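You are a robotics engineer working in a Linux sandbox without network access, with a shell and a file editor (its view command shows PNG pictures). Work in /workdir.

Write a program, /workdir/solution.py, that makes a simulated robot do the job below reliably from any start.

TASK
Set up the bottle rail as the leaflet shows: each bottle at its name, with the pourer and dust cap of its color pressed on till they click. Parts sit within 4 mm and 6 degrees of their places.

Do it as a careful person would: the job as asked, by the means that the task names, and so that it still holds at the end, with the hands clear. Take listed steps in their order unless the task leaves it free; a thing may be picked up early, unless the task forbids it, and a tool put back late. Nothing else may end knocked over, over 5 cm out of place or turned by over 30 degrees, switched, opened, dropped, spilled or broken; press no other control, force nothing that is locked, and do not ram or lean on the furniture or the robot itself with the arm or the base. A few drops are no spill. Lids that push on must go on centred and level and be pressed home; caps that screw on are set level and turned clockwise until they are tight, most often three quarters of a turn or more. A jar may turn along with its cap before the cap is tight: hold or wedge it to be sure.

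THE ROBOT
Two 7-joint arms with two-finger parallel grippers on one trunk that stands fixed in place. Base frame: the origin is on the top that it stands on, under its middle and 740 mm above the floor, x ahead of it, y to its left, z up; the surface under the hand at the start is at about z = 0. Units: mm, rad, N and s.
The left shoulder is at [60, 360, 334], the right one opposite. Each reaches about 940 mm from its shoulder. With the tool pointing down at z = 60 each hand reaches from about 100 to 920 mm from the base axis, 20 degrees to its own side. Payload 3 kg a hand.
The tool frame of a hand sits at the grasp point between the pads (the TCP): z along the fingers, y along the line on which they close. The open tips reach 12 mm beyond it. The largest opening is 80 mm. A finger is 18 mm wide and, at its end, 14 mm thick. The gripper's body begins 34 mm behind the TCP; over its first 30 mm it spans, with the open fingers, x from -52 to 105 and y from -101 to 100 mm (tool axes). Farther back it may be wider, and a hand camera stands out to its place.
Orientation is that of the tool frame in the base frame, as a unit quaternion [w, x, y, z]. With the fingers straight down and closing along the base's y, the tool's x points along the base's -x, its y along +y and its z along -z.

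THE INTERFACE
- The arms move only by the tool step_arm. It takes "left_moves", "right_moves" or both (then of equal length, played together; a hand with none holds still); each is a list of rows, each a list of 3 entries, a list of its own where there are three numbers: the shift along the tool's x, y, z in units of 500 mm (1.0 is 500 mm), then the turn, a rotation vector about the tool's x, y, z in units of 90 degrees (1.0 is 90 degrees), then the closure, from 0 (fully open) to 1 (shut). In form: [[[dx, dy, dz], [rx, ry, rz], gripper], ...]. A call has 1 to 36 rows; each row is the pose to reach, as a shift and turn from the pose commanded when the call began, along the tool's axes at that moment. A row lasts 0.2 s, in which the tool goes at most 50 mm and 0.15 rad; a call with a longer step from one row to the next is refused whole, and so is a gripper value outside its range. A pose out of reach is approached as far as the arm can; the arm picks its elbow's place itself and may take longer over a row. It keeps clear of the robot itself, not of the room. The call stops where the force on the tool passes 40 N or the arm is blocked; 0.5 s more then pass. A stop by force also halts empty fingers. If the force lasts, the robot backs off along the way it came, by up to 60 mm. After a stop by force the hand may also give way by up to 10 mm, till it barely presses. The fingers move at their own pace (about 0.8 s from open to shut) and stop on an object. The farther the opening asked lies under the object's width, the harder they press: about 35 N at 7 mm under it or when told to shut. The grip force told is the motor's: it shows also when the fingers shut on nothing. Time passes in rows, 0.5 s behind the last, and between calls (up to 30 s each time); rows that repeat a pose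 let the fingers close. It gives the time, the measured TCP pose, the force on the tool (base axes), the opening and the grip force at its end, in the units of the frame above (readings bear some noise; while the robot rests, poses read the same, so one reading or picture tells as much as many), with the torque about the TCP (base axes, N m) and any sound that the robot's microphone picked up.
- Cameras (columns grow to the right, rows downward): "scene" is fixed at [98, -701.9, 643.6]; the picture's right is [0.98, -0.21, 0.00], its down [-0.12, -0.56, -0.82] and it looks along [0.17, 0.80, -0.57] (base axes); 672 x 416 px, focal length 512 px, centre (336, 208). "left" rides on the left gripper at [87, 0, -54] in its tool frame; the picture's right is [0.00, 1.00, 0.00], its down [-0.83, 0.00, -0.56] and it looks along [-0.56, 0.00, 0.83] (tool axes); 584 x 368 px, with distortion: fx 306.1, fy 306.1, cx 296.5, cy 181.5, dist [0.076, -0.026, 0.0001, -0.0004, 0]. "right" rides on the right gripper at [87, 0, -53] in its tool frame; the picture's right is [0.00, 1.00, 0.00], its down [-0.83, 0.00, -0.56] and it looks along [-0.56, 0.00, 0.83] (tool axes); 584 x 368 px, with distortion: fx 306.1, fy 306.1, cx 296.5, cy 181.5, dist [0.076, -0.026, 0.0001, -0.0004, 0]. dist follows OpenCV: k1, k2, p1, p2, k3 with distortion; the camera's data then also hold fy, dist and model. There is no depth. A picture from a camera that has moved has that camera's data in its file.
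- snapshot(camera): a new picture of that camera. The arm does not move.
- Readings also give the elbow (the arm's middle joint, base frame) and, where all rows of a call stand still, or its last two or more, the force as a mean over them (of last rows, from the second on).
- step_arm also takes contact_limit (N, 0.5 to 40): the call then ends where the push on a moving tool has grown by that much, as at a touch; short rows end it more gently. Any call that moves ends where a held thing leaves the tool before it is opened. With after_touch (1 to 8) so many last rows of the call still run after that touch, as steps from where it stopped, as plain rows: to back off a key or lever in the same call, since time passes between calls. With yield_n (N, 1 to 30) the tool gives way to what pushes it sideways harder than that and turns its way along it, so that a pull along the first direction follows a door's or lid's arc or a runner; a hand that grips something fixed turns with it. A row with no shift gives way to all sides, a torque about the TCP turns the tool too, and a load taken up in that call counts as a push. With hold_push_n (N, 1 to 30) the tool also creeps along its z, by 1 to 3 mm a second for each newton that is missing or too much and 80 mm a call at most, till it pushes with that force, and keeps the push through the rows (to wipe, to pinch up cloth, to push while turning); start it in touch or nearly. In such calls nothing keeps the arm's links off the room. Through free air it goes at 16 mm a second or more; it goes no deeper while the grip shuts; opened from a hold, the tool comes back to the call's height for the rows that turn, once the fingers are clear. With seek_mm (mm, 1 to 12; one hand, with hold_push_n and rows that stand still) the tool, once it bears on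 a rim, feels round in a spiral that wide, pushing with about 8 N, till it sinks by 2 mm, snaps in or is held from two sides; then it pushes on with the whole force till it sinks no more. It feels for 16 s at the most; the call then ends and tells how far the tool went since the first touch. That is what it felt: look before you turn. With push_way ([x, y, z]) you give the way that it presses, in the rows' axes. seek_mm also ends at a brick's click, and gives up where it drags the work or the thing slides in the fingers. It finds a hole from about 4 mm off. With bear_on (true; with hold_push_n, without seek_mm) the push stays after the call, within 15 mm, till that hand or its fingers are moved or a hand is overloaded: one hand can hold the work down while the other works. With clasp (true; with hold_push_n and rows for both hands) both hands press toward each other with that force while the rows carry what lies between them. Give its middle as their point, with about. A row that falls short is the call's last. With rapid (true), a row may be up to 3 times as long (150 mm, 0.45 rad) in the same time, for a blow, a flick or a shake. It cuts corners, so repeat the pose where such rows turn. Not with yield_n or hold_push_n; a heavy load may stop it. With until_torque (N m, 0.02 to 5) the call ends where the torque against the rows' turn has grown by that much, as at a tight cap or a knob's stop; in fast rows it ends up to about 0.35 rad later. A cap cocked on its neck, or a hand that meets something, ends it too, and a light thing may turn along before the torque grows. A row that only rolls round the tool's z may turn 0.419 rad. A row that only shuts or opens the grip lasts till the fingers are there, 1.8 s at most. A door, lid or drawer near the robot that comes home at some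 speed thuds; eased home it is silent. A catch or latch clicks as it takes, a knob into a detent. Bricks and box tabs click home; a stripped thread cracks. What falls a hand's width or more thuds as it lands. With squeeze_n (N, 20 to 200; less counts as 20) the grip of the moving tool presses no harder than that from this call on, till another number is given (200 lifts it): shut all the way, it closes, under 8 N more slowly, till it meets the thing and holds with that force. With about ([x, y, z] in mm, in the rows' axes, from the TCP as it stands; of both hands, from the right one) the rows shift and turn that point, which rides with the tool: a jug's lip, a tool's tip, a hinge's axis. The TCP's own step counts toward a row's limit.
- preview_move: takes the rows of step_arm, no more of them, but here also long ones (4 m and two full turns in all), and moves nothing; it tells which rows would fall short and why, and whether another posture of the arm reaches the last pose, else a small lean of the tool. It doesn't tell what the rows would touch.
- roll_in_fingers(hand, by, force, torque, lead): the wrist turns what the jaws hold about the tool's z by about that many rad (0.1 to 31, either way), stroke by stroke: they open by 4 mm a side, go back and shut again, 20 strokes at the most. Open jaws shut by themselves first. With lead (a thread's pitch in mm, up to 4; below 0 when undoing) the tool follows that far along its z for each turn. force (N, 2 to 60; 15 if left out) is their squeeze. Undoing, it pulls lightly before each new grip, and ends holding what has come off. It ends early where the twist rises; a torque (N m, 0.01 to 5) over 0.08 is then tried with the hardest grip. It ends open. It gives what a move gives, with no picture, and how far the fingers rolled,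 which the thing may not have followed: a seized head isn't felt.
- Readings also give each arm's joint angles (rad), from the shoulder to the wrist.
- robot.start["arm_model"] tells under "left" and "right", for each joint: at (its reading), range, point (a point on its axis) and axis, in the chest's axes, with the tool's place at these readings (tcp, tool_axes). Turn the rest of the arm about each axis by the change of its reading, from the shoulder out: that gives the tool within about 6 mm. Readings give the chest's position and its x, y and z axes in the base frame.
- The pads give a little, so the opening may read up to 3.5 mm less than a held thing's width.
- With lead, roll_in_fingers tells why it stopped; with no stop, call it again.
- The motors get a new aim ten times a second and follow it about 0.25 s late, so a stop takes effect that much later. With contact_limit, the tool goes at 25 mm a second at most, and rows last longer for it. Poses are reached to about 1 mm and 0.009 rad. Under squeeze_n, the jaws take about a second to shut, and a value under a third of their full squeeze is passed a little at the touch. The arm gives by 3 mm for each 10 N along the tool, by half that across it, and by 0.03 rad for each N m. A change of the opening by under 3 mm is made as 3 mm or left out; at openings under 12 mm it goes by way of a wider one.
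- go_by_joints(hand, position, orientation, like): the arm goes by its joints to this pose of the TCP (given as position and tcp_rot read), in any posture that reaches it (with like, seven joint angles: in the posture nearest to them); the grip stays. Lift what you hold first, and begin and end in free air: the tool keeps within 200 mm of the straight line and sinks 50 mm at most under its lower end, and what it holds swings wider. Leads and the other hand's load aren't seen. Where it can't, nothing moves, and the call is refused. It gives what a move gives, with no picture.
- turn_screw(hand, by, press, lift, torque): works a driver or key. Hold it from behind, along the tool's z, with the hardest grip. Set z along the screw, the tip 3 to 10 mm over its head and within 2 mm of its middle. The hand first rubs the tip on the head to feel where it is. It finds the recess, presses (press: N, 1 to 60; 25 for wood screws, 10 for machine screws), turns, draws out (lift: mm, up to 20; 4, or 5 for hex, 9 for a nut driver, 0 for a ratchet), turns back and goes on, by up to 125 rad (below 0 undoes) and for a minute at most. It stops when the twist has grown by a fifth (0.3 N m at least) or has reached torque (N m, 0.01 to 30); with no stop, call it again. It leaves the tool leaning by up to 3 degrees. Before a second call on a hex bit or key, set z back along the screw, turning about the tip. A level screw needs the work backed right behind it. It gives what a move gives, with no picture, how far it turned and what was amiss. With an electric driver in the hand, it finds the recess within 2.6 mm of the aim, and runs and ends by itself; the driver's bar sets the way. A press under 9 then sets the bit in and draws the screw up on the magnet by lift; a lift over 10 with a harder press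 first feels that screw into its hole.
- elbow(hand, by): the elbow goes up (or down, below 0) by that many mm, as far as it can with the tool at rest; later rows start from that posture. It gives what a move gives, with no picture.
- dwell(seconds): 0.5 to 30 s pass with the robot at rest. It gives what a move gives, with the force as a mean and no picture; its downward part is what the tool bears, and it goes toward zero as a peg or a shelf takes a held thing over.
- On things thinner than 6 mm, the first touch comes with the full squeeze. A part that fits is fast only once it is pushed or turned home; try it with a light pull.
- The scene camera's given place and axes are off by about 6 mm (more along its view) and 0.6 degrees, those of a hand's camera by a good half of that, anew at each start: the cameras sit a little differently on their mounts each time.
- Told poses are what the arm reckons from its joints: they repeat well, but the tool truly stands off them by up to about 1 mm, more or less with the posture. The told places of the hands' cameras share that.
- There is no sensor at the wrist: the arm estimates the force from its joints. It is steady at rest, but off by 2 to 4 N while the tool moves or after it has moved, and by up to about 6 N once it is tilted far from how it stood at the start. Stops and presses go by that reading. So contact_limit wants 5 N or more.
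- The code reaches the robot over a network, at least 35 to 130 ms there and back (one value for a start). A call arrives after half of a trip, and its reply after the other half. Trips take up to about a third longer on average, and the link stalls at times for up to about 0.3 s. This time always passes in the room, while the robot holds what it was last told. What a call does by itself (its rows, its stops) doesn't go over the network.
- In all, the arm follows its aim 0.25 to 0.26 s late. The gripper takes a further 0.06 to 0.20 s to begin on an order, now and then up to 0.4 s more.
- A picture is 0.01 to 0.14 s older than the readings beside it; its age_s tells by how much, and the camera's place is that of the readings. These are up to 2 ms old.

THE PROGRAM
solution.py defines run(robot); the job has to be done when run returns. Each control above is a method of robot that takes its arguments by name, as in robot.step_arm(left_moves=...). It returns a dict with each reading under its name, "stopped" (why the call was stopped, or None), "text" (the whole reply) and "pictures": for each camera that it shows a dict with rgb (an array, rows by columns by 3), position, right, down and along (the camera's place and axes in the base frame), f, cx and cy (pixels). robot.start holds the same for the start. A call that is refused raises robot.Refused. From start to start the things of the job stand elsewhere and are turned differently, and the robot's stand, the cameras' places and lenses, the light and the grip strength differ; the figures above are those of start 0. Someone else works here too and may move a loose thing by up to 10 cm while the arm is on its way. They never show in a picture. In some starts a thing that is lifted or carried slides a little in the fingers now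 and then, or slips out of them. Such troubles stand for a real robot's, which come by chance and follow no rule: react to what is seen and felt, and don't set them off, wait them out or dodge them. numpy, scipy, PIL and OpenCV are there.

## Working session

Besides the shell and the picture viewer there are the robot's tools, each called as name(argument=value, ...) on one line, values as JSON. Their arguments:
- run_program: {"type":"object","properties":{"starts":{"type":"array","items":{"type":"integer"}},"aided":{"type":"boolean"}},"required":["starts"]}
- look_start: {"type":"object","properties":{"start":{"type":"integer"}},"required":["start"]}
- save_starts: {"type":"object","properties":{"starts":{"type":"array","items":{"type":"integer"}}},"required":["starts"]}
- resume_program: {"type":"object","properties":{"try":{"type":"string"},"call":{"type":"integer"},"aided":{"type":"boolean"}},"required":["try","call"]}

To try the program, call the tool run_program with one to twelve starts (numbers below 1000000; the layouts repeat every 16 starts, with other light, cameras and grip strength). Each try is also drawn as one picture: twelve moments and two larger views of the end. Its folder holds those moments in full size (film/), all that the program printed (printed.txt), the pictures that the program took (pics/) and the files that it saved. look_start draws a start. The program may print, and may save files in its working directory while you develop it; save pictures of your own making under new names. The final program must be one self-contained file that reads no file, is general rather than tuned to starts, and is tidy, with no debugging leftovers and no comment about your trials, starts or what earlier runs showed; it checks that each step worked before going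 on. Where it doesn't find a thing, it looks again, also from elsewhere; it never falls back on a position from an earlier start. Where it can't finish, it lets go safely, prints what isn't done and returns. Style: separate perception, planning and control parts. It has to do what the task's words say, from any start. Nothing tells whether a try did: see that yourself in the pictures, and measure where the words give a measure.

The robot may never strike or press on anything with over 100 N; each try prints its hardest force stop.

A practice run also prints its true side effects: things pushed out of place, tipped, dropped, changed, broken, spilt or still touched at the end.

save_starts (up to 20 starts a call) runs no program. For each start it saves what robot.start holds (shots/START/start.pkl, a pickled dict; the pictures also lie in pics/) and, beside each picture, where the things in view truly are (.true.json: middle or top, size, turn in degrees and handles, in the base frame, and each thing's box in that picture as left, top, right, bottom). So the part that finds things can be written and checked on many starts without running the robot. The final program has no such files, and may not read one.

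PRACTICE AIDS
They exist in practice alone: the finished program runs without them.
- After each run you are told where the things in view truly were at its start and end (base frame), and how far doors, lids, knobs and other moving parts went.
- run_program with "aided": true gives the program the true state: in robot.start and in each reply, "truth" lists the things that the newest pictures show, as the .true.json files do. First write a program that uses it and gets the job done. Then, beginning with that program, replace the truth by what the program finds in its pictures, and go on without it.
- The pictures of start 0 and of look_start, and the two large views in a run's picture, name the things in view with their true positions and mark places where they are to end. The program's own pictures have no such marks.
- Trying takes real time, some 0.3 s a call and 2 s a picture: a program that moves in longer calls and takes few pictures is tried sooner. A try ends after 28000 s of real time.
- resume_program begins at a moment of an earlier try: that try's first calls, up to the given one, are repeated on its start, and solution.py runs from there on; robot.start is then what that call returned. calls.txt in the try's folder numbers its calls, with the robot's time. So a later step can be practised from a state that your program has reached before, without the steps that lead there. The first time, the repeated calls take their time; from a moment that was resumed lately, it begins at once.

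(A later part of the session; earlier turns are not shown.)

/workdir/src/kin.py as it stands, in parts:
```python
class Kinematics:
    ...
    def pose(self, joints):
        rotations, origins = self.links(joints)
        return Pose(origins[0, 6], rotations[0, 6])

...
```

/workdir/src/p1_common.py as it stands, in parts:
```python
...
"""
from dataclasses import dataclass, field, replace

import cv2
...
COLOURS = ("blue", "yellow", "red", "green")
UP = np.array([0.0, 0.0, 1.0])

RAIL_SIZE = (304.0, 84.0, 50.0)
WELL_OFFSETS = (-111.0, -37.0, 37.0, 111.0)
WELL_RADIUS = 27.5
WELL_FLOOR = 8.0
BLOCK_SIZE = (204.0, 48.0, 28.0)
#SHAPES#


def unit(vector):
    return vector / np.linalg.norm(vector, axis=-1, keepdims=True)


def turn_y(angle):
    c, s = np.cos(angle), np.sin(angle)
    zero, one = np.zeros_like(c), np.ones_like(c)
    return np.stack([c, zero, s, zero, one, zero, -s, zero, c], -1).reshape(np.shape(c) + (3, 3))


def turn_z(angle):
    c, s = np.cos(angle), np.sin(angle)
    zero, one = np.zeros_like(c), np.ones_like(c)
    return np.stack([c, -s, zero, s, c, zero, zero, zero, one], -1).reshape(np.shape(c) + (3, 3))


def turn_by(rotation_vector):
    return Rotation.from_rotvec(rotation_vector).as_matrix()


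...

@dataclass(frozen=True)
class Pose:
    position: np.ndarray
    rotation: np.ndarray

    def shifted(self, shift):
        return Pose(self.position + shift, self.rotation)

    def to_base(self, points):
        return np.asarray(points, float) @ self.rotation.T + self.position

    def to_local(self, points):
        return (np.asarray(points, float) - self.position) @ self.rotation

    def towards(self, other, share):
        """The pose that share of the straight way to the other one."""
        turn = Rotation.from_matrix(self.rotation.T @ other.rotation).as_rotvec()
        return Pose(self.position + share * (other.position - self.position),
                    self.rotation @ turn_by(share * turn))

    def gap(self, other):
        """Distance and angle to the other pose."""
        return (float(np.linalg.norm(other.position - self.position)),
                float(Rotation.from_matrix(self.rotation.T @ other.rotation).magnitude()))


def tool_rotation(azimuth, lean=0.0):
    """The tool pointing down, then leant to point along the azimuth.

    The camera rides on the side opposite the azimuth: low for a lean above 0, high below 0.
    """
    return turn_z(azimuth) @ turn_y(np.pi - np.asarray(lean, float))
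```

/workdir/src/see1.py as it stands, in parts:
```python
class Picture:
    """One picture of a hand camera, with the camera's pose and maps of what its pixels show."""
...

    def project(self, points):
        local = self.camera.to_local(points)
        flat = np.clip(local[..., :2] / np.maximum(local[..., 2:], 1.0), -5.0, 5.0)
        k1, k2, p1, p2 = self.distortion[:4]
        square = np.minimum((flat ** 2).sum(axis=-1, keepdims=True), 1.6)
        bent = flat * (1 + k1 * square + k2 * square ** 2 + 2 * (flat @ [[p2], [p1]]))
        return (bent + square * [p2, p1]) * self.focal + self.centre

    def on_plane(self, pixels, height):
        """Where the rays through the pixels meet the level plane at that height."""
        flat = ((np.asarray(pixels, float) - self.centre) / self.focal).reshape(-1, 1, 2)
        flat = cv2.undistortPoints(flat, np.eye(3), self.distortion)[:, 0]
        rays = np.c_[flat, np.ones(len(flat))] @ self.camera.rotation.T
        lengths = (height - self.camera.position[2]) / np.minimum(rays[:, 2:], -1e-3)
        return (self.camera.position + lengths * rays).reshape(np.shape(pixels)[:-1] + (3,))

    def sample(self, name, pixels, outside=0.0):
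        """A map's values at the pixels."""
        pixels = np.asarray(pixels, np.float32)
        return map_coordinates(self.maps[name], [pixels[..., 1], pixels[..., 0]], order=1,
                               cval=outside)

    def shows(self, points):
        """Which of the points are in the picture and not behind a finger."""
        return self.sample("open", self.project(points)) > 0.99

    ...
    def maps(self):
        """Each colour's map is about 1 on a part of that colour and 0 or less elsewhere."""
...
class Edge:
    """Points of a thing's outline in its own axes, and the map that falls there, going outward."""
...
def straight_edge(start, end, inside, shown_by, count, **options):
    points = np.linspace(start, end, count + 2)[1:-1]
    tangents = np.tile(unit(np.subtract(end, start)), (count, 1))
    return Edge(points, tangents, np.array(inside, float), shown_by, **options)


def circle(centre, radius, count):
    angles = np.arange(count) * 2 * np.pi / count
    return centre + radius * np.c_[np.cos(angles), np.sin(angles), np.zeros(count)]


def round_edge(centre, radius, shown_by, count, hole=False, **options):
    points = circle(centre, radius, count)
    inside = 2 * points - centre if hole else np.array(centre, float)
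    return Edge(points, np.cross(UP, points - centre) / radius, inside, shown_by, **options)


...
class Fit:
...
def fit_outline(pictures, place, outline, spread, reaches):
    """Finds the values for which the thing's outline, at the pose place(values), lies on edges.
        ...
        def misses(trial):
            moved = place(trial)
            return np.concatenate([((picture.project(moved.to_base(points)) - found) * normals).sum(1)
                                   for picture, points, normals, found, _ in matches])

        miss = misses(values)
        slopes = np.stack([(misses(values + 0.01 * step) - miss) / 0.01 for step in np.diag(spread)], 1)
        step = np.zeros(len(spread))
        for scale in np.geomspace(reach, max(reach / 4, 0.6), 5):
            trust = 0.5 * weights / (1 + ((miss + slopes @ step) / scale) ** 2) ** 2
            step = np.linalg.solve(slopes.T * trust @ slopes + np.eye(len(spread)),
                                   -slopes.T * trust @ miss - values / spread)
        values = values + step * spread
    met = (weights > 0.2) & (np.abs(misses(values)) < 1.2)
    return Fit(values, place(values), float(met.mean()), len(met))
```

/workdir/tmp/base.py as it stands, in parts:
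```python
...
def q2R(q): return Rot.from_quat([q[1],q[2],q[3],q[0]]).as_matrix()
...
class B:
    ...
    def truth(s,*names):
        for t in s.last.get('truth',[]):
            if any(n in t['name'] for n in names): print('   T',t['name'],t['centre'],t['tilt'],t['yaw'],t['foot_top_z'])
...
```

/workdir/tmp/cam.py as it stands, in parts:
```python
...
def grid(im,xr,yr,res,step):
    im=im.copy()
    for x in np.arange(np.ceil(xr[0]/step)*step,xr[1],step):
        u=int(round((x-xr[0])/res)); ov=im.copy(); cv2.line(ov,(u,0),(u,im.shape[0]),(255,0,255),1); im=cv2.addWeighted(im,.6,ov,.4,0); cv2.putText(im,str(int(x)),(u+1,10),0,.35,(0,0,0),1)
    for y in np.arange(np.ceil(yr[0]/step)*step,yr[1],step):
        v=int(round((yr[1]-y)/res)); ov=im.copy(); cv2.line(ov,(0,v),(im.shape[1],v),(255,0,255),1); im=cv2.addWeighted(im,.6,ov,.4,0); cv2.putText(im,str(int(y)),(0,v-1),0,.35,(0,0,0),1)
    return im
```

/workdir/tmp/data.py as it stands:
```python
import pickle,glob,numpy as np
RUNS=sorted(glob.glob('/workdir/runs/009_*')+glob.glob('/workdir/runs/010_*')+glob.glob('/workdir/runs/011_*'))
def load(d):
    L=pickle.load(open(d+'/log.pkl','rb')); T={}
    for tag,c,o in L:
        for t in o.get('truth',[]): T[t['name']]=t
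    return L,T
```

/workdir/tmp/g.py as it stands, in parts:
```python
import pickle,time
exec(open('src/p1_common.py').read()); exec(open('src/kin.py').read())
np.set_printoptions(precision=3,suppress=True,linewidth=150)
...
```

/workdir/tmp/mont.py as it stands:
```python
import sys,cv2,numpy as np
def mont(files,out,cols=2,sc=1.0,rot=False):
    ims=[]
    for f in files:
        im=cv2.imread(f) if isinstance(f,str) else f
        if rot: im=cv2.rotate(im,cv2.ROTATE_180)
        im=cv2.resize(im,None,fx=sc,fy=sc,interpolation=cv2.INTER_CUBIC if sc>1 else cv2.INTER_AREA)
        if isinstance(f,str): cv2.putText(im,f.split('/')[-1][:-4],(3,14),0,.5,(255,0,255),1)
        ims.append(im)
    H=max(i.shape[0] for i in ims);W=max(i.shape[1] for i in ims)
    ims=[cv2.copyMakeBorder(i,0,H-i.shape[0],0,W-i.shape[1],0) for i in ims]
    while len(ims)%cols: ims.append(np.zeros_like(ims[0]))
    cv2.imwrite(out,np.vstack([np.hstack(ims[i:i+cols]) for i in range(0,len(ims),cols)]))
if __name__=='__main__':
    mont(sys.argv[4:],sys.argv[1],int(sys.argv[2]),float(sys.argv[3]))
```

View /workdir/tmp/m2.png

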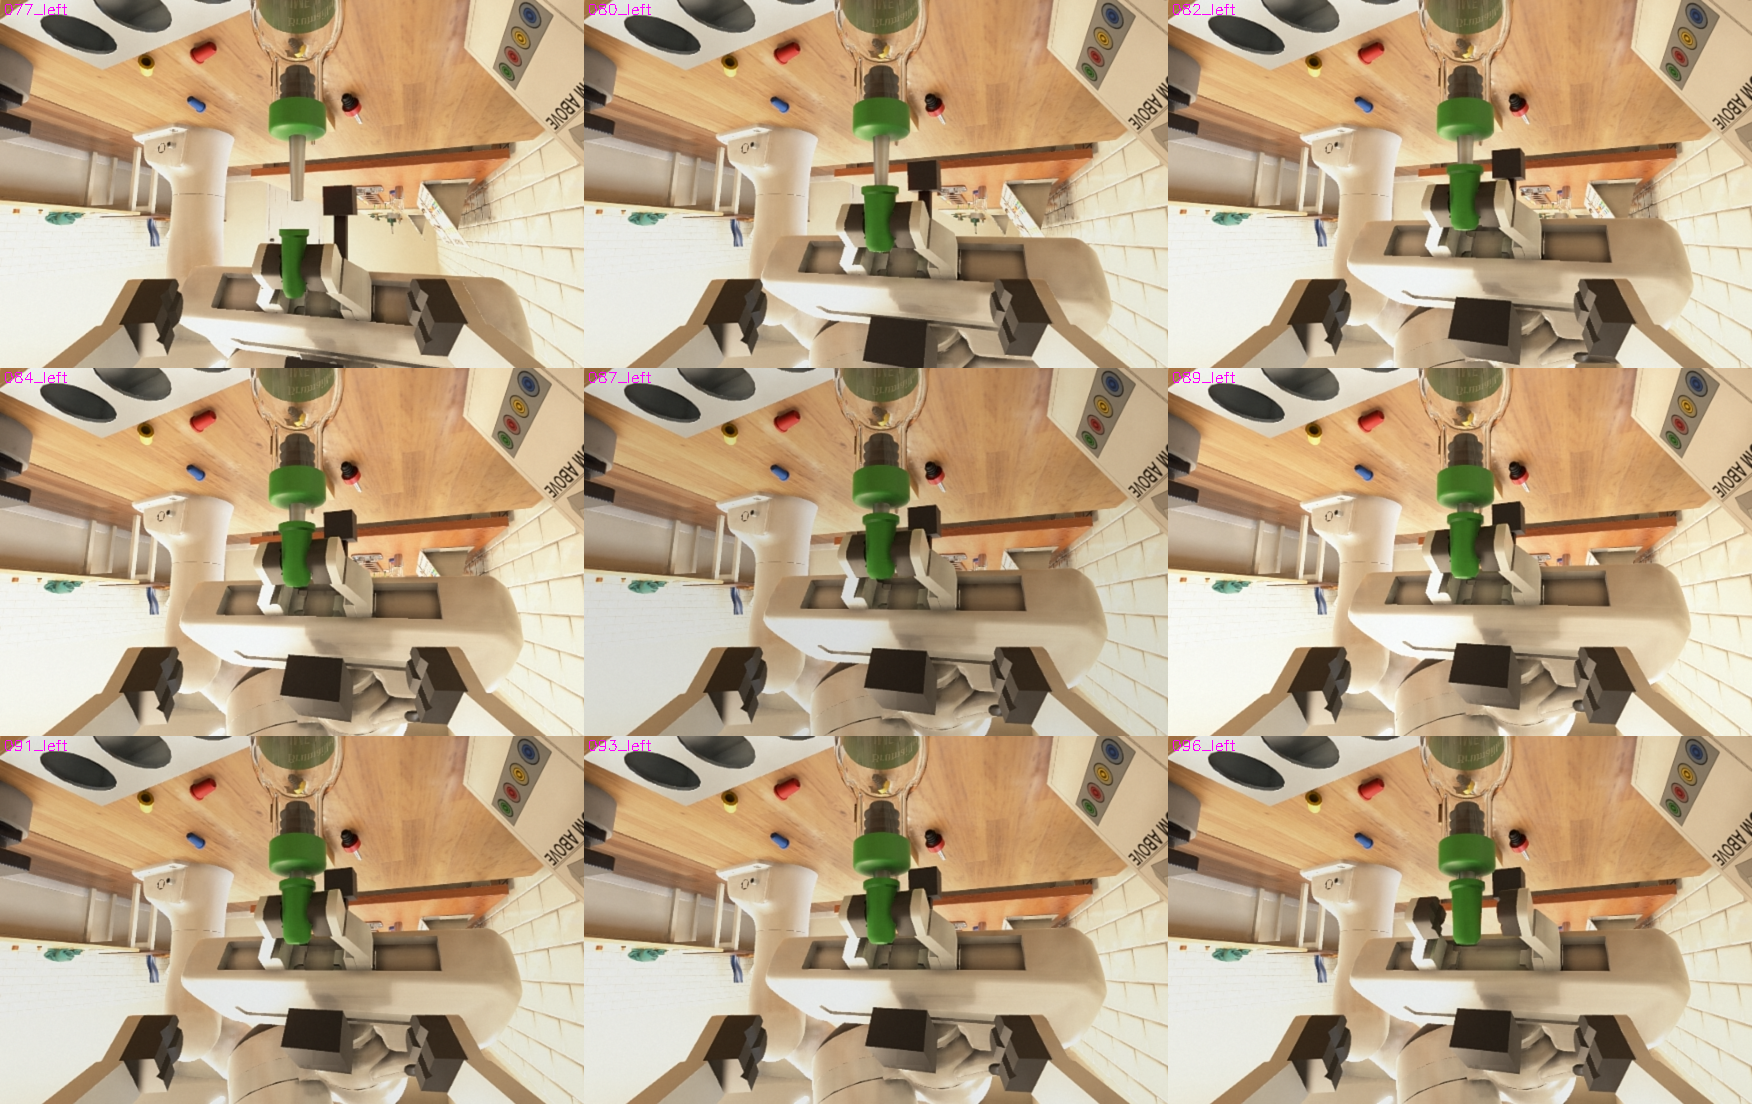

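```bash
cd /workdir && cat > src/see2.py <<'E'
def pad_outline(opening):
    """The edges of the two dark finger pads that the hand's camera sees, in the tool's axes."""
    edges = []
    for side in (-1.0, 1.0):
        mirror, face = np.array([1.0, side, 1.0]), np.array([0.0, side * opening / 2, 0.0])
        for start, end, count in PAD_EDGES:
            edges.append(straight_edge(face + mirror * start, face + mirror * end,
                                       face + mirror * (2, 3, 0), "dark", count, on_finger=True))
    return edges


def calibrate_mount(pictures, told):
    """The camera's true pose in the tool's axes, from where its pictures show the pads."""
    pictures = [picture.seen_from(told, ORIGIN) for picture in pictures]

    def place(values):
        turn = turn_by(values[3:])
        return Pose(told.position - turn @ told.position + values[:3], turn)

    fits = [fit_outline(pictures, lambda values: place(values + np.r_[depth * told.rotation[:, 2], 0, 0, 0]),
                        lambda pose, picture: pad_outline(picture.opening),
                        [8, 8, 8, 0.005, 0.005, 0.005], (20, 12, 6, 3, 2, 2))
            for depth in (0, -8, 8)]
    fit = max(fits, key=lambda fit: fit.support)
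    return fit.pose.relative(told), fit.support
E
python3 - <<'E'
s=open('src/p1_common.py').read()
s=s.replace('''    def towards(self''','''    def carry(self, local):
        """The pose in the base frame of what has that pose in this one's axes."""
        return Pose(self.to_base(local.position), self.rotation @ local.rotation)

    def relative(self, other):
        """The other pose in this one's axes."""
        return Pose(self.to_local(other.position), self.rotation.T @ other.rotation)

    def towards(self''')
s=s.replace('''def tool_rotation(''','''ORIGIN = Pose(np.zeros(3), np.eye(3))


def tool_rotation(''')
s=s.replace('from dataclasses import dataclass, field, replace\n','import copy\nfrom dataclasses import dataclass, field, replace\nfrom functools import cached_property\n')
s=s.replace('#SHAPES#','''
# Straight edges of a finger pad, from the middle of its face: start, end, points to measure.
PAD_EDGES = (
    ((8.7, 0.8, 9.56), (8.7, 7.8, 9.56), 10),
    ((8.42, 9.35, 8.0), (8.42, 9.4, -5.0), 20),
    ((8.0, 8.22, -5.44), (-8.0, 8.22, -5.44), 16),
    ((-8.7, 0.6, -5.44), (-8.7, 7.4, -5.44), 10),
    ((-8.7, -0.1, -5.2), (-8.7, -0.17, -1.0), 8),
)
#SHAPES#''')
open('src/p1_common.py','w').write(s)
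s=open('src/see1.py').read()
s=s.replace('''    def project(self''','''    def seen_from(self, camera, tool):
        """The same picture with other poses of the camera and the tool."""
        other = copy.copy(self)
        other.maps = self.maps
        other.camera, other.tool = camera, tool
        return other

    def project(self''')
open('src/see1.py','w').write(s)
E
cat > tmp/lib.py <<'E'
import sys,os; sys.path.insert(0,'/workdir/tmp')
from data import *; from base import q2R
from mont import mont
for f in ('p1_common.py','obst.py','see1.py','see2.py','see3.py'):
    if os.path.exists('/workdir/src/'+f): exec(compile(open('/workdir/src/'+f).read(),'/workdir/src/'+f,'exec'))
np.set_printoptions(suppress=True,linewidth=200)
def told(p): 
    R=np.array([p['right'],p['down'],p['along']]).T; u,_,v=np.linalg.svd(R); return Pose(np.array(p['position'],float),u@v)
def tcp(o,h): return Pose(np.array(o[h+'_position']),q2R(o[h+'_tcp_rot']))
def calibrated(L,start=None,verbose=False):
    """list of pictures with .tag .hand .truth"""
    o0=start or L[-1][2]; out=[]; M={}
    for h in ('left','right'):
        p=o0['pictures'][h]; t=tcp(o0,h).relative(told(p)); m,s=calibrate_mount([Picture(p,t,ORIGIN,o0[h+'_gripper_width'])],t); M[h]=(t,m)
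        if verbose: print(h,np.round(m.position,1),round(s,2),end=' ')
    for tag,h,o in L:
        if h not in M: continue
        t,m=M[h]; p=o['pictures'][h]; tool=told(p).carry(t.relative(ORIGIN)); pic=Picture(p,tool.carry(m),tool,o[h+'_gripper_width']); pic.tag,pic.hand,pic.truth=tag,h,{x['name']:x for x in o.get('truth',[])}; out.append(pic)
    return out
def draw(pic,pose,edges,z=4,box=None,im=None):
    if im is None: im=cv2.resize(np.clip(pic.rgb,0,255).astype(np.uint8)[...,::-1],None,fx=z,fy=z,interpolation=cv2.INTER_CUBIC)
    for e in edges:
        for u in pic.project(pose.to_base(e.points)): cv2.circle(im,tuple(np.round((u+.5)*z-.5).astype(int).tolist()),1,(255,0,255),-1)
    return im if box is None else im[max(0,box[1])*z:box[3]*z,max(0,box[0])*z:box[2]*z]
def ortho(pic,o,ex,ey,xr,yr,res,step=5):
    from cam import grid
    X,Y=np.meshgrid(np.arange(xr[0],xr[1],res),np.arange(yr[1],yr[0],-res)); uv=pic.project(np.array(o)+X[...,None]*ex+Y[...,None]*ey).astype(np.float32)
    return grid(cv2.remap(np.clip(pic.rgb,0,255).astype(np.uint8)[...,::-1],uv[...,0],uv[...,1],cv2.INTER_CUBIC),xr,yr,res,step)
E
cat > tmp/prof.py <<'E'
from lib import *
st=pickle.load(open('/workdir/shots/0/start.pkl','rb'))
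L=pickle.load(open('/workdir/runs/004_start0/log.pkl','rb')); P=calibrated(L,st,True); P=[p for p in P if p.hand=='left']; ims=[]
for p in (P[0],P[-1]):
    t=p.truth['green pourer']; c=np.array(t['centre'])*[1,1,0]; v=unit((c-p.camera.position)*[1,1,0]); print(t,p.camera.position)
    ims.append(ortho(p,c,np.cross(v,UP),UP,(-25,25),(105,220),.125))
L=pickle.load(open('/workdir/runs/002_start0/log.pkl','rb')); P=calibrated(L,st); 
for i,p in enumerate(P): print(i,p.hand,p.camera.position.round(),p.camera.rotation[:,2].round(2))
P=[p for p in P if p.hand=='left']
for p in P[1:3]:
    t=min([t for n,t in p.truth.items() if n.startswith('small')],key=lambda t:np.linalg.norm(p.project(np.array(t['centre']))-[296,181])); c=np.array(t['centre'])*[1,1,0]; v=unit((c-p.camera.position)*[1,1,0]); print(t)
    ims.append(ortho(p,c,np.cross(v,UP),UP,(-40,40),(-15,169),.2,10))
mont(ims,'m.png',4,1)
E
cd tmp && python3 prof.py
```

```text
left [ 91.6   0.8 -56.4] 1.0 right [ 85.9   0.1 -51.7] 1.0 {'name': 'green pourer', 'centre': [448.0, 70.0, 177.0], 'size': [30.0, 30.0, 69.0], 'yaw': -91.0, 'tilt': 0, 'foot_top_z': [142.0, 211.0]} [502.84275033 211.50730289 228.63622976]
{'name': 'green pourer', 'centre': [449.0, 69.0, 177.0], 'size': [30.0, 30.0, 69.0], 'yaw': -91.0, 'tilt': 0, 'foot_top_z': [142.0, 211.0]} [502.53808365 212.41204152 228.83944316]Traceback (most recent call last):
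  File "/workdir/tmp/prof.py", line 7, in <module>
    L=pickle.load(open('/workdir/runs/002_start0/log.pkl','rb')); P=calibrated(L,st);
                                                                    ~~~~~~~~~~^^^^^^
  File "/workdir/tmp/lib.py", line 18, in calibrated
    t,m=M[h]; p=o['pictures'][h]; tool=told(p).carry(t.relative(ORIGIN)); pic=Picture(p,tool.carry(m),tool,o[h+'_gripper_width']); pic.tag,pic.hand,pic.truth=tag,h,{x['name']:x for x in o.get('truth',[])}; out.append(pic)
                                                                                                           ~^^^^^^^^^^^^^^^^^^^^
KeyError: 'right_gripper_width'
```

```bash
cd /workdir/tmp && sed -i "s/pic=Picture(p,tool.carry(m),tool,o\[h+'_gripper_width'\])/pic=Picture(p,tool.carry(m),tool,o.get(h+'_gripper_width',80))/" lib.py && python3 prof.py
```

```text
left [ 91.6   0.8 -56.4] 1.0 right [ 85.9   0.1 -51.7] 1.0 {'name': 'green pourer', 'centre': [448.0, 70.0, 177.0], 'size': [30.0, 30.0, 69.0], 'yaw': -91.0, 'tilt': 0, 'foot_top_z': [142.0, 211.0]} [502.84275033 211.50730289 228.63622976]
{'name': 'green pourer', 'centre': [449.0, 69.0, 177.0], 'size': [30.0, 30.0, 69.0], 'yaw': -91.0, 'tilt': 0, 'foot_top_z': [142.0, 211.0]} [502.53808365 212.41204152 228.83944316]
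0 right [ 262. -180.  415.] [ 0.1  0.  -1. ]
1 right [ 380. -312.  129.] [ 0.31  0.27 -0.91]
2 right [ 250. -243.  148.] [ 0.71 -0.   -0.7 ]
3 right [ 227. -202.  119.] [ 0.41  0.29 -0.86]
4 right [ 337. -136.  253.] [-0.    0.64 -0.77]
5 left [290. 301. 430.] [ 0.18 -0.   -0.98]
6 left [223. 266. 275.] [ 0.56  0.01 -0.83]
7 left [286.  54. 331.] [ 0.18 -0.   -0.98]
8 left [404. 150. 426.] [ 0.   -0.99 -0.17]
{'name': 'small dark rum bottle', 'centre': [307.0, 266.0, 78.0], 'size': [52.0, 52.0, 155.0], 'yaw': 65.0, 'tilt': 0, 'foot_top_z': [0.0, 155.0]}
{'name': 'small gold rum bottle', 'centre': [437.0, 215.0, 78.0], 'size': [52.0, 52.0, 155.0], 'yaw': 160.0, 'tilt': 0, 'foot_top_z': [0.0, 155.0]}
```

View /workdir/tmp/m.png

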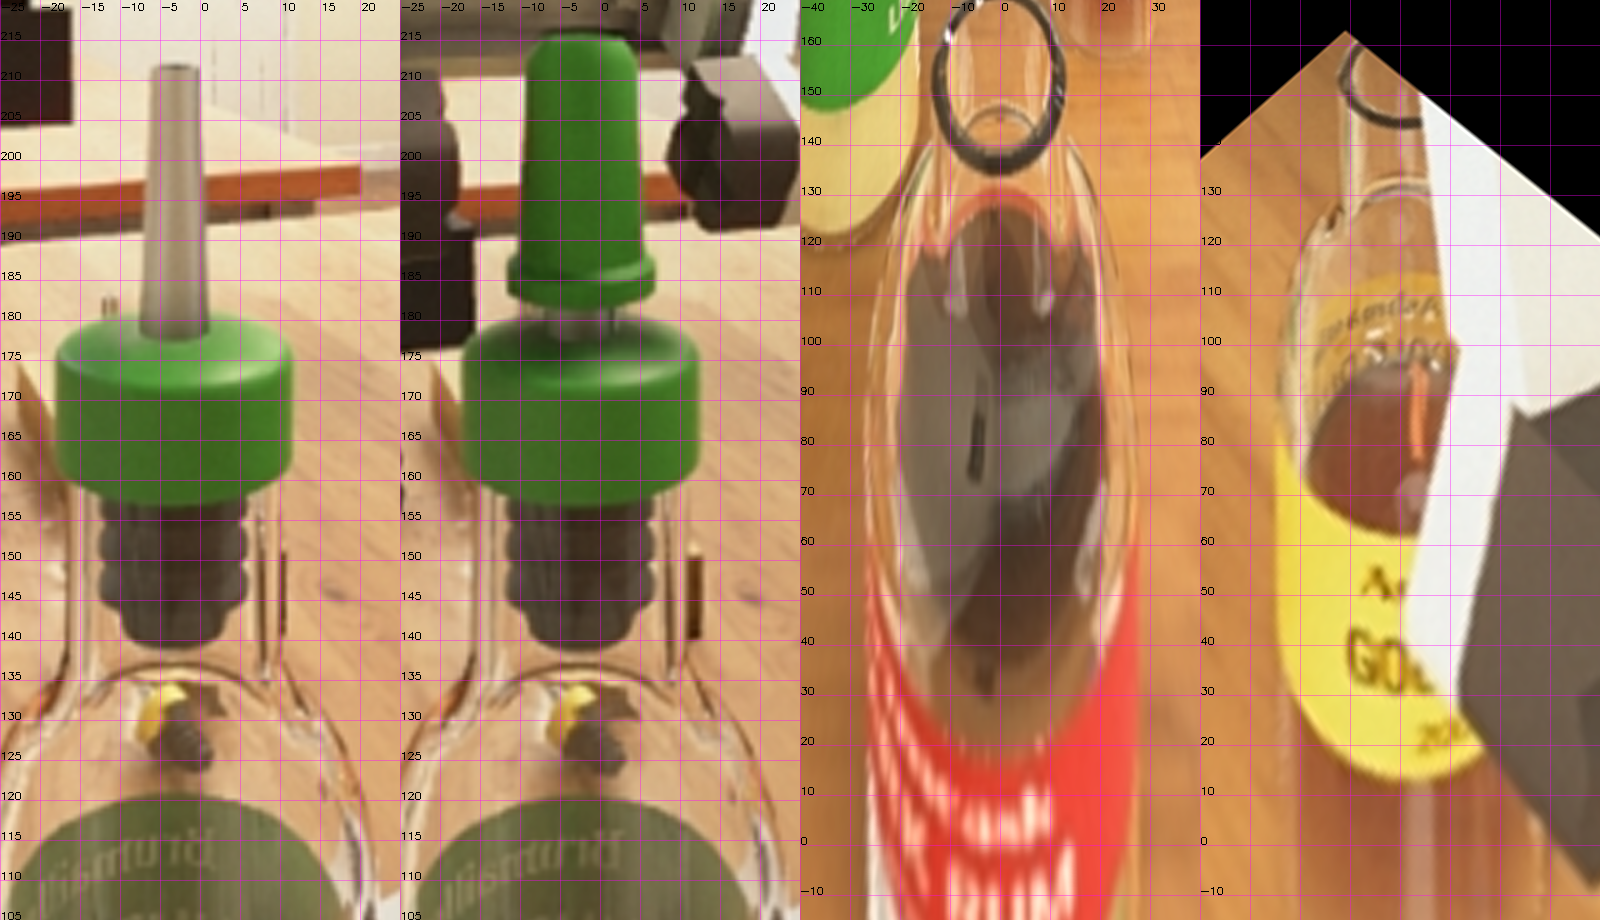

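```bash
cd /workdir && python3 - <<'E'
s=open('src/p1_common.py').read()
a=s.index('RAIL_SIZE ='); b=s.index('\n# Straight edges of a finger')
s=s[:a]+'''RAIL_SIZE = (304.0, 84.0, 50.0)
WELL_OFFSETS = (-111.0, -37.0, 37.0, 111.0)
WELL_RADIUS = 27.5
WELL_FLOOR = 8.0
BLOCK_SIZE = (204.0, 48.0, 28.0)
LEAFLET_SIZE = (420.0, 193.0, 265.0)
LABEL = (44.0, 87.0)
RIM_HEIGHT, RIM_RADII = 154.5, (11.0, 13.5)
'''+s[b:]
s=s.replace('#SHAPES#\n','')
s+='''

@dataclass(frozen=True)
class Shape:
    """A turned part, along its axis from the end that is lowest in the finished rail.

    bands   convex pieces: what shows them, and their profile as (height, radius) pairs
    middle  the height of the middle of its coloured piece
    rests   the ways it stands or lies: the axis' elevation, and how high the middle then is
    """
    bands: tuple
    middle: float
    rests: tuple

    @property
    def length(self):
        return self.bands[-1][1][-1][0]

    def radius_at(self, height):
        return np.interp(height, *np.concatenate([profile for _, profile in self.bands]).T)


STANDING = np.pi / 2
SHAPES = {
    "bottle": Shape(((None, ((0, 26), (108, 26), (127, 14))), (None, ((127, 14), (155, 14)))),
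                    65.5, ((STANDING, 65.5),)),
    "pourer": Shape((("dark", ((0, 6.5), (5, 10), (21, 10.5))),
                     ("colour", ((21, 14.8), (34.5, 14.8), (36.5, 6))),
                     (None, ((36.5, 4.4), (69.5, 3.1)))),
                    28.0, ((STANDING, 35.0), (0.35, 16.5), (-0.03, 14.8), (-0.33, 16.3))),
    "cap": Shape((("colour", ((0, 9.2), (3.5, 9.2))),
                  ("colour", ((3.5, 7.7), (27, 6.9), (30, 6), (31.5, 4)))),
                 15.5, ((STANDING, 15.5), (-0.07, 8.0))),
}


@dataclass(frozen=True)
class Part:
    """A bottle, pourer or cap. Its pose has z along its axis; score tells how well it was seen."""
    kind: str
    colour: str
    pose: Pose
    score: float = 0.0

    @property
    def name(self):
        return f"{self.colour} {self.kind}"

    @property
    def shape(self):
        return SHAPES[self.kind]

    @property
    def axis(self):
        return self.pose.rotation[:, 2]

    @property
    def middle(self):
        return self.point(self.shape.middle)

    @property
    def standing(self):
        return self.axis[2] > 0.9

    def point(self, height):
        return self.pose.position + height * self.axis

    def at(self, pose):
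        return replace(self, pose=pose)


def resting(kind, colour, middle, azimuth, elevation):
    rotation = turn_z(azimuth) @ turn_y(STANDING - elevation)
    return Part(kind, colour, Pose(middle - SHAPES[kind].middle * rotation[:, 2], rotation))
'''
open('src/p1_common.py','w').write(s)
E
cat > src/see3.py <<'E'
def top_outline(size, shown_by):
    half_length, half_width, height = size[0] / 2, size[1] / 2, size[2]
    corners = np.array([(-half_length, -half_width, height), (half_length, -half_width, height),
                        (half_length, half_width, height), (-half_length, half_width, height)])
    return [straight_edge(corners[i], corners[(i + 1) % 4], (0, 0, height), shown_by,
                          int(size[i % 2] / 6)) for i in range(4)]


def rail_outline():
    return top_outline(RAIL_SIZE, "pale") + [
        round_edge(np.array([offset, 0.0, RAIL_SIZE[2]]), WELL_RADIUS, "bright", 32, hole=True)
        for offset in WELL_OFFSETS]


def leaflet_outline(up_to):
    """The foot of the leaflet's front, and its two leaning sides up to that height."""
    half_width, half_depth, height = LEAFLET_SIZE[0] / 2, LEAFLET_SIZE[1] / 2, LEAFLET_SIZE[2]
    left, right = np.array([-half_width, -half_depth, 0]), np.array([half_width, -half_depth, 0])
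    rise, inside = np.array([0, half_depth * up_to / height, up_to]), (0, -half_depth / 2, height / 2)
    return [straight_edge(start, end, inside, "pale", int(np.linalg.norm(end - start) / 6))
            for start, end in ((left, right), (left, left + rise), (right, right + rise))]


def search_table(pictures, outline, height, full_turn, count=5):
    """The poses on the table at which a level outline at that height meets edges best."""
    cell = 4.0
    xs, ys = np.arange(-80, 880, cell), np.arange(-760, 840, cell)
    grid = np.stack(np.meshgrid(xs, ys, [height], indexing="ij"), -1)[:, :, 0]
    falls = {edge.shown_by: np.zeros(grid.shape[:2], complex) for edge in outline}
    views = np.zeros(grid.shape[:2])
    for picture in pictures:
        pixels = picture.project(grid)
        seen = cv2.erode(np.uint8(picture.sample("open", pixels) > 0.99), np.ones((5, 5)))
        views += seen
        for name in falls:
            along_x, along_y = np.gradient(cv2.GaussianBlur(picture.sample(name, pixels), (0, 0), 1.0))
            fall = -(along_x + 1j * along_y)
            falls[name] += seen * fall / (np.abs(fall) + 0.03)
    spectra = {name: np.fft.fft2(fall / np.maximum(views, 1)) for name, fall in falls.items()}

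    best, best_angle = np.full(views.shape, -np.inf), np.zeros(views.shape)
    for angle in np.arange(0, 2 * np.pi if full_turn else np.pi, 0.045):
        stamps = {name: np.zeros(views.shape, complex) for name in falls}
        for edge in outline:
            normals = np.cross(edge.tangents, UP)
            normals *= np.sign(((edge.points - edge.inside) * normals).sum(axis=1, keepdims=True))
            cells = np.round(edge.points @ turn_z(angle).T / cell).astype(int)
            np.add.at(stamps[edge.shown_by], (cells[:, 0], cells[:, 1]),
                      (normals[:, 0] + 1j * normals[:, 1]) * np.exp(1j * angle))
        score = np.fft.ifft2(sum(spectra[name] * np.fft.fft2(stamps[name]).conj() for name in falls)).real
        best_angle[score > best] = angle
        best = np.maximum(best, score)

    poses = []
    for _ in range(count):
        peak = np.unravel_index(best.argmax(), best.shape)
        poses.append(Pose(grid[peak] * [1, 1, 0], turn_z(best_angle[peak])))
        best[np.linalg.norm(grid - grid[peak], axis=-1) < 30] = -np.inf
    return poses


def fit_fixture(pictures, pose, outline, reaches):
    def place(values):
        return Pose(pose.position + [values[0], values[1], 0], pose.rotation @ turn_z(values[2]))

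    return fit_outline(pictures, place, lambda *_: outline, [20, 20, 0.1], reaches)


def find_fixture(pictures, name):
    """The best fit of the rail, the drying block or the leaflet."""
    if name == "leaflet":
        guesses = search_table(pictures, leaflet_outline(25), 0.0, True)
        outline, reaches = leaflet_outline(150), (20, 10, 5, 3)
    else:
        outline = rail_outline() if name == "rail" else top_outline(BLOCK_SIZE, "bright")
        guesses, reaches = search_table(pictures, outline, outline[0].points[0, 2], False), (5, 3, 2)
    return max((fit_fixture(pictures, guess, outline, reaches) for guess in guesses),
               key=lambda fit: fit.support * min(fit.points, 100))


def read_plates(pictures, rail):
    """The colours of the name plates in the order of the wells, or None if they weren't seen."""
    spots = np.array([(x, 0.0, z) for x in np.linspace(-26, 26, 7) for z in (19, 27, 35)])
    for side in (-1.0, 1.0):
        shades, weights = np.zeros((4, 4)), np.full((4, 1), 1e-6)
        for well, offset in enumerate(WELL_OFFSETS):
            points = rail.to_base(spots + [offset, side * RAIL_SIZE[1] / 2, 0])
            for picture in pictures:
                facing = unit(picture.camera.position - points[0]) @ rail.rotation[:, 1] * side
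                pixels = picture.project(points[picture.shows(points)])
                if facing > 0.2 and len(pixels):
                    shades[well] += [facing * picture.sample(colour, pixels).clip(0, 1).sum()
                                     for colour in COLOURS]
                    weights[well] += facing * len(pixels)
        shades /= weights
        order = shades.argmax(axis=1)
        if len(set(order)) == 4 and shades.max(axis=1).min() > 0.25:
            return [COLOURS[index] for index in order]
    return None


def bottle_outline(part, picture):
    """The dark ring of a bottle's rim and the near half of its label's two edges."""
    eye, top = part.pose.to_local(picture.camera.position), RIM_HEIGHT * UP
    edges = [round_edge(top, RIM_RADII[0], "dark", 24, hole=True), round_edge(top, RIM_RADII[1], "dark", 24)]
    for height in LABEL:
        ring = round_edge(height * UP, 26.0, part.colour, 48)
        near = (unit(eye - ring.points) * ring.points * [1, 1, 0]).sum(axis=1) / 26.0 > 0.15
        points = ring.points[near]
        edges.append(Edge(points, ring.tangents[near], points + (np.mean(LABEL) - height) * UP, part.colour))
    return [edge for edge in edges if len(edge.points)]


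def part_outline(part, picture):
    """The visible outline of a part's coloured and dark pieces."""
    if part.kind == "bottle":
        return bottle_outline(part, picture)
    hulls = []
    for _, profile in part.shape.bands:
        points = np.concatenate([circle(height * UP, radius, 28) for height, radius in profile])
        pixels = picture.project(part.pose.to_base(points))
        order = cv2.convexHull(pixels.astype(np.float32), returnPoints=False)[:, 0]
        order = np.r_[order, order[0]]
        hulls.append((points[order], pixels[order]))
    eye_height = part.pose.to_local(picture.camera.position)[2]
    edges = []
    for index, ((shown_by, profile), (points, pixels)) in enumerate(zip(part.shape.bands, hulls)):
        if shown_by is None:
            continue
        way = np.r_[0, np.cumsum(np.linalg.norm(np.diff(pixels, axis=0), axis=1))]
        stations = np.linspace(0, way[-1], int(np.clip(way[-1] / 2, 8, 70)), endpoint=False)
        here, ahead = (np.stack([np.interp(stations + lead, way, column, period=way[-1] + 1e-6)
                                 for column in points.T], 1) for lead in (0.0, 0.5))
        spots = picture.project(part.pose.to_base(here))
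        keep = np.ones(len(here), bool)
        for other, (other_shown_by, other_profile) in enumerate(part.shape.bands):
            joint = other_profile[0][0] if other > index else other_profile[-1][0]
            in_front = (eye_height > joint) == (other > index)
            if other != index and (in_front or other_shown_by == shown_by):
                keep &= depth_inside(hulls[other][1], spots) < (-1.0 if other_shown_by != shown_by else 0.0)
        inside = np.mean([profile[0][0], profile[-1][0]]) * UP
        if keep.any():
            edges.append(Edge(here[keep], unit(ahead - here + 1e-9)[keep], inside,
                              part.colour if shown_by == "colour" else shown_by))
    return edges


def depth_inside(polygon, pixels):
    """How far pixels lie inside a closed convex polygon as cv2.convexHull orders it."""
    inward = unit(np.diff(polygon, axis=0)[:, ::-1] * [-1.0, 1.0] + 1e-9)
    return (pixels @ inward.T - (polygon[:-1] * inward).sum(axis=1)).min(axis=1)


def fit_part(pictures, part, axes, spread, reaches):
    """Shifts and turns a part, along and about the given axes, till its outline fits."""
    def place(values):
        turn = turn_by(axes @ values[3:])
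        return Pose(part.middle + axes @ values[:3] + turn @ (part.pose.position - part.middle),
                    turn @ part.pose.rotation)

    pictures = [picture for picture in pictures
                if picture.shows([part.middle, part.point(0), part.point(part.shape.length)]).any()]
    fit = fit_outline(pictures, place, lambda pose, picture: part_outline(part.at(pose), picture),
                      spread, reaches)
    return replace(part, pose=fit.pose, score=fit.support * min(fit.points / 25, 1.0))


def fit_resting(pictures, part, reaches):
    spread = [10, 10, 0.5, 0.005, 0.005, 1e-4] if part.standing else [10, 10, 0.5, 1e-4, 0.03, 0.3]
    return fit_part(pictures, part, turn_z(np.arctan2(part.axis[1], part.axis[0])), spread, reaches)


def colour_spots(picture, colour):
    """The middle pixel and the area of each patch of that colour."""
    patches = cv2.morphologyEx(np.uint8((picture.maps[colour] > 0.55) & (picture.maps["open"] > 0)),
                               cv2.MORPH_CLOSE, np.ones((3, 3)))
    _, _, statistics, middles = cv2.connectedComponentsWithStats(patches)
    return [(middle, row[4]) for middle, row in zip(middles[1:], statistics[1:]) if row[4] >= 25]


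def first_glance(picture, part):
    """A quick measure of how well a guessed part covers its colours in the picture."""
    score = 0.0
    for shown_by, profile in part.shape.bands:
        if shown_by:
            heights = np.linspace(profile[0][0], profile[-1][0], 5)
            pixels = picture.project(part.point(heights[:, None]))
            score += picture.sample(part.colour if shown_by == "colour" else shown_by, pixels).clip(0, 1).mean()
    return score


def guesses_at(picture, kind, colour, pixel, area):
    """The ways in which a part of that kind could rest so as to show as this patch."""
    guesses = []
    for elevation, height in SHAPES[kind].rests:
        middle = picture.on_plane(pixel, height)
        scale = picture.focal[0] / picture.camera.to_local(middle)[2]
        least, most = PATCH_AREAS[kind]
        if not least < area / scale ** 2 < most:
            continue
        if kind == "bottle":
            middle += 18 * unit((middle - picture.camera.position) * [1, 1, 0])
        if elevation == STANDING:
            guesses.append(resting(kind, colour, middle, 0.0, elevation))
            continue
        turned = [resting(kind, colour, middle, azimuth, elevation) for azimuth in np.arange(24) * np.pi / 12]
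        scores = np.array([first_glance(picture, part) for part in turned])
        best = int((scores + (np.roll(scores, 1) + np.roll(scores, -1)) / 2).argmax())
        guesses += [turned[best]] + ([turned[best - 12]] if kind == "cap" else [])
    return guesses


PATCH_AREAS = {"bottle": (250, 5000), "pourer": (200, 1300), "cap": (120, 900)}


def sightings(pictures, kind, colour, allowed):
    """All the places where the pictures show such a part, the best seen first."""
    found = []
    for picture in pictures:
        for pixel, area in colour_spots(picture, colour):
            guesses = [part for part in guesses_at(picture, kind, colour, pixel, area) if allowed(part)]
            if not guesses:
                continue
            scale = picture.focal[0] / np.linalg.norm(guesses[0].middle - picture.camera.position)
            reach = np.clip((14 if kind == "bottle" else 5) * scale, 3, 20)
            best = max((fit_resting([picture], part, (reach, reach / 2, 2)) for part in guesses),
                       key=lambda part: part.score)
            if best.score > 0.3:
                found.append(fit_resting(pictures, best, (3, 2, 2)))
    return sorted(found, key=lambda part: -part.score)
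E
python3 - <<'E'
s=open('/workdir/src/see1.py').read()
s=s.replace('''    met = (weights > 0.2) & (np.abs(misses(values)) < 1.2)
''','''    met = np.minimum(2 * weights, 1) / (1 + (misses(values) / 1.0) ** 2)
''')
open('/workdir/src/see1.py','w').write(s)
E
cat > tmp/t_fix.py <<'E'
from lib import *
import time
def job(d):
    L,T=load(d); P=[p for p in calibrated(L) if p.tag in('survey','')]; s=d[-2:]; t0=time.time()
    for n,tn in (('rail','bottle rail'),('block','drying block'),('leaflet','leaflet')):
        f=find_fixture(P,n); t=T[tn]; yaw=np.degrees(np.arctan2(f.pose.rotation[1,0],f.pose.rotation[0,0])); m=360 if n=='leaflet' else 180
        s+=' | %s %s %.1f s%.2f n%d'%(n,np.round(f.pose.position[:2]-t['centre'][:2],1),(yaw-t['yaw']+m/2)%m-m/2,f.support,f.points)
        if n=='rail':
            a=read_plates(P,f.pose); b=read_plates(calibrated(L),f.pose); s+=' %s %s'%tuple(''.join(c[0] for c in x) if x else None for x in (a,b))+('+' if abs((yaw-t['yaw']+180)%360-180)<90 else '-')
    return s+' %.1fs'%(time.time()-t0)
if __name__=='__main__':
    from multiprocessing import Pool
    for s in Pool(2).imap(job,RUNS): print(s)
E
cd tmp; export OMP_NUM_THREADS=1 OPENBLAS_NUM_THREADS=1; python3 t_fix.py
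```

```text
36 | rail [-0.6 -1.6] -0.1 s0.69 n1270 None None+ | block [-0.7 -0.1] 0.1 s0.73 n289 | leaflet [ 0.8 -1.4] -0.3 s0.73 n419 2.5s
37 | rail [ 0.7 -1.3] -0.5 s0.53 n1295 byrg byrg+ | block [ 0.2 -1.9] -0.1 s0.80 n313 | leaflet [ 2.8 -1.4] 0.0 s0.47 n388 2.2s
38 | rail [ 0.1 -3.6] 1.0 s0.35 n1096 None None- | block [ 0.5 -1.7] 0.6 s0.57 n372 | leaflet [ 278.1 -458.6] -10.2 s0.65 n99 2.3s
39 | rail [ 2.  -0.3] 0.4 s0.56 n1126 byrg byrg+ | block [ 1.6 -0.5] -0.0 s0.75 n346 | leaflet [2.8 4.2] -0.1 s0.54 n451 2.4s
40 | rail [-2.1 -2.6] -0.1 s0.53 n1206 None None- | block [ 0.8 -0.5] 0.2 s0.59 n314 | leaflet [ 0.1 -0.8] 0.4 s0.56 n400 2.3s
41 | rail [-0.2  2.4] -0.2 s0.52 n1104 None None+ | block [-0.4 -1.6] 0.1 s0.73 n332 | leaflet [0.6 2.4] 0.5 s0.71 n446 2.4s
42 | rail [-1.5  0.8] -0.2 s0.66 n1230 None None+ | block [-2.8  1. ] -0.5 s0.76 n372 | leaflet [-0.7  0.8] -0.4 s0.71 n426 2.3s
43 | rail [ 0.6 -1.1] 0.6 s0.62 n1130 None None+ | block [ 0.1 -0.3] -0.4 s0.83 n329 | leaflet [ 280.4 -427.9] 16.9 s0.75 n94 2.4s
44 | rail [-0.2  0.2] 0.0 s0.55 n1251 None None+ | block [-2.  -1.3] -0.2 s0.63 n341 | leaflet [-1.2  0.1] -1.1 s0.53 n399 2.3s
45 | rail [ 0.2 -0.1] 0.6 s0.45 n1276 None None- | block [ 1.  -0.9] -0.3 s0.75 n355 | leaflet [291.3 312.2] 2.9 s0.65 n116 2.3s
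46 | rail [ 0.5 -1.5] -0.1 s0.83 n1052 None None- | block [-0.2 -0.8] -0.2 s0.87 n402 | leaflet [1.6 0.6] -0.1 s0.75 n425 2.2s
47 | rail [ 0.3 -1.1] -0.1 s0.57 n1071 None None- | block [0.  0.3] -0.1 s0.82 n442 | leaflet [ 1.7 -1.2] -0.5 s0.64 n471 2.2s
48 | rail [-0.4 -2.2] -0.8 s0.46 n1314 byrg byrg+ | block [ 4.1 -1.4] 0.1 s0.65 n307 | leaflet [ 6.9 -0.6] -0.5 s0.49 n382 2.2s
49 | rail [-1.4 -1.5] 0.2 s0.55 n1222 None None+ | block [-1.7 -2.5] -0.1 s0.78 n306 | leaflet [-0.  -2.8] -0.1 s0.48 n407 2.2s
50 | rail [ 0.8 -0.2] -0.0 s0.67 n1132 byrg byrg+ | block [1. 1.] -0.3 s0.85 n330 | leaflet [3.1 0.6] -0.0 s0.73 n403 2.2s
51 | rail [-2.1 -1.4] -0.2 s0.57 n1140 None None- | block [352.7 376.1] -23.2 s0.38 n84 | leaflet [ 261.1 -353.6] 8.8 s0.65 n116 2.2s
```

```bash
cd /workdir && sed -i 's/key=lambda fit: fit.support \* min(fit.points, 100))/key=lambda fit: fit.support * np.sqrt(fit.points))/' src/see3.py && cd tmp && cat > t.py <<'E'
from lib import *
ims=[]
for d in RUNS[2:12]:
    L,T=load(d); P=calibrated(L); t=T['bottle rail']; pose=Pose(np.array(t['centre'])*[1,1,0],turn_z(np.radians(t['yaw'])))
    R=[p for p in P if p.tag=='rail']; p=max(R,key=lambda p:-pose.to_local(p.camera.position)[1]); f=fit_fixture([p],pose,rail_outline(),(5,3,2)); pose=f.pose
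    ims.append(ortho(p,pose.to_base([0,-42,0]),pose.rotation[:,0],UP,(-160,160),(-10,60),.4,20))
    pts=pose.to_base([[o,-42,27] for o in WELL_OFFSETS]); print(d[-2:],pose.to_local(p.camera.position).round(),[round(float(p.sample(c,p.project(pose.to_base([[o+x,-42,z] for x in range(-26,27,4) for z in (19,27,35)]))).clip(0,1).mean()),2) for c,o in zip(COLOURS,WELL_OFFSETS)])
mont(ims,'m.png',2,1)
E
python3 t.py
```

```text
38 [   3. -173.  460.] [0.31, 0.72, 0.43, 0.39]
39 [  -0. -171.  457.] [0.28, 0.66, 0.45, 0.28]
40 [   7. -167.  462.] [0.05, 0.47, 0.58, 0.21]
41 [  -0. -170.  453.] [0.24, 0.69, 0.48, 0.3]
42 [  -1. -172.  457.] [0.01, 0.35, 0.48, 0.03]
43 [  -1. -169.  451.] [0.03, 0.23, 0.36, 0.08]
44 [  -3. -174.  455.] [0.05, 0.31, 0.41, 0.04]
45 [   3. -169.  450.] [0.32, 0.67, 0.57, 0.35]
46 [  -2. -171.  451.] [0.06, 0.55, 0.62, 0.25]
47 [  -1. -166.  457.] [0.28, 0.59, 0.46, 0.34]
```

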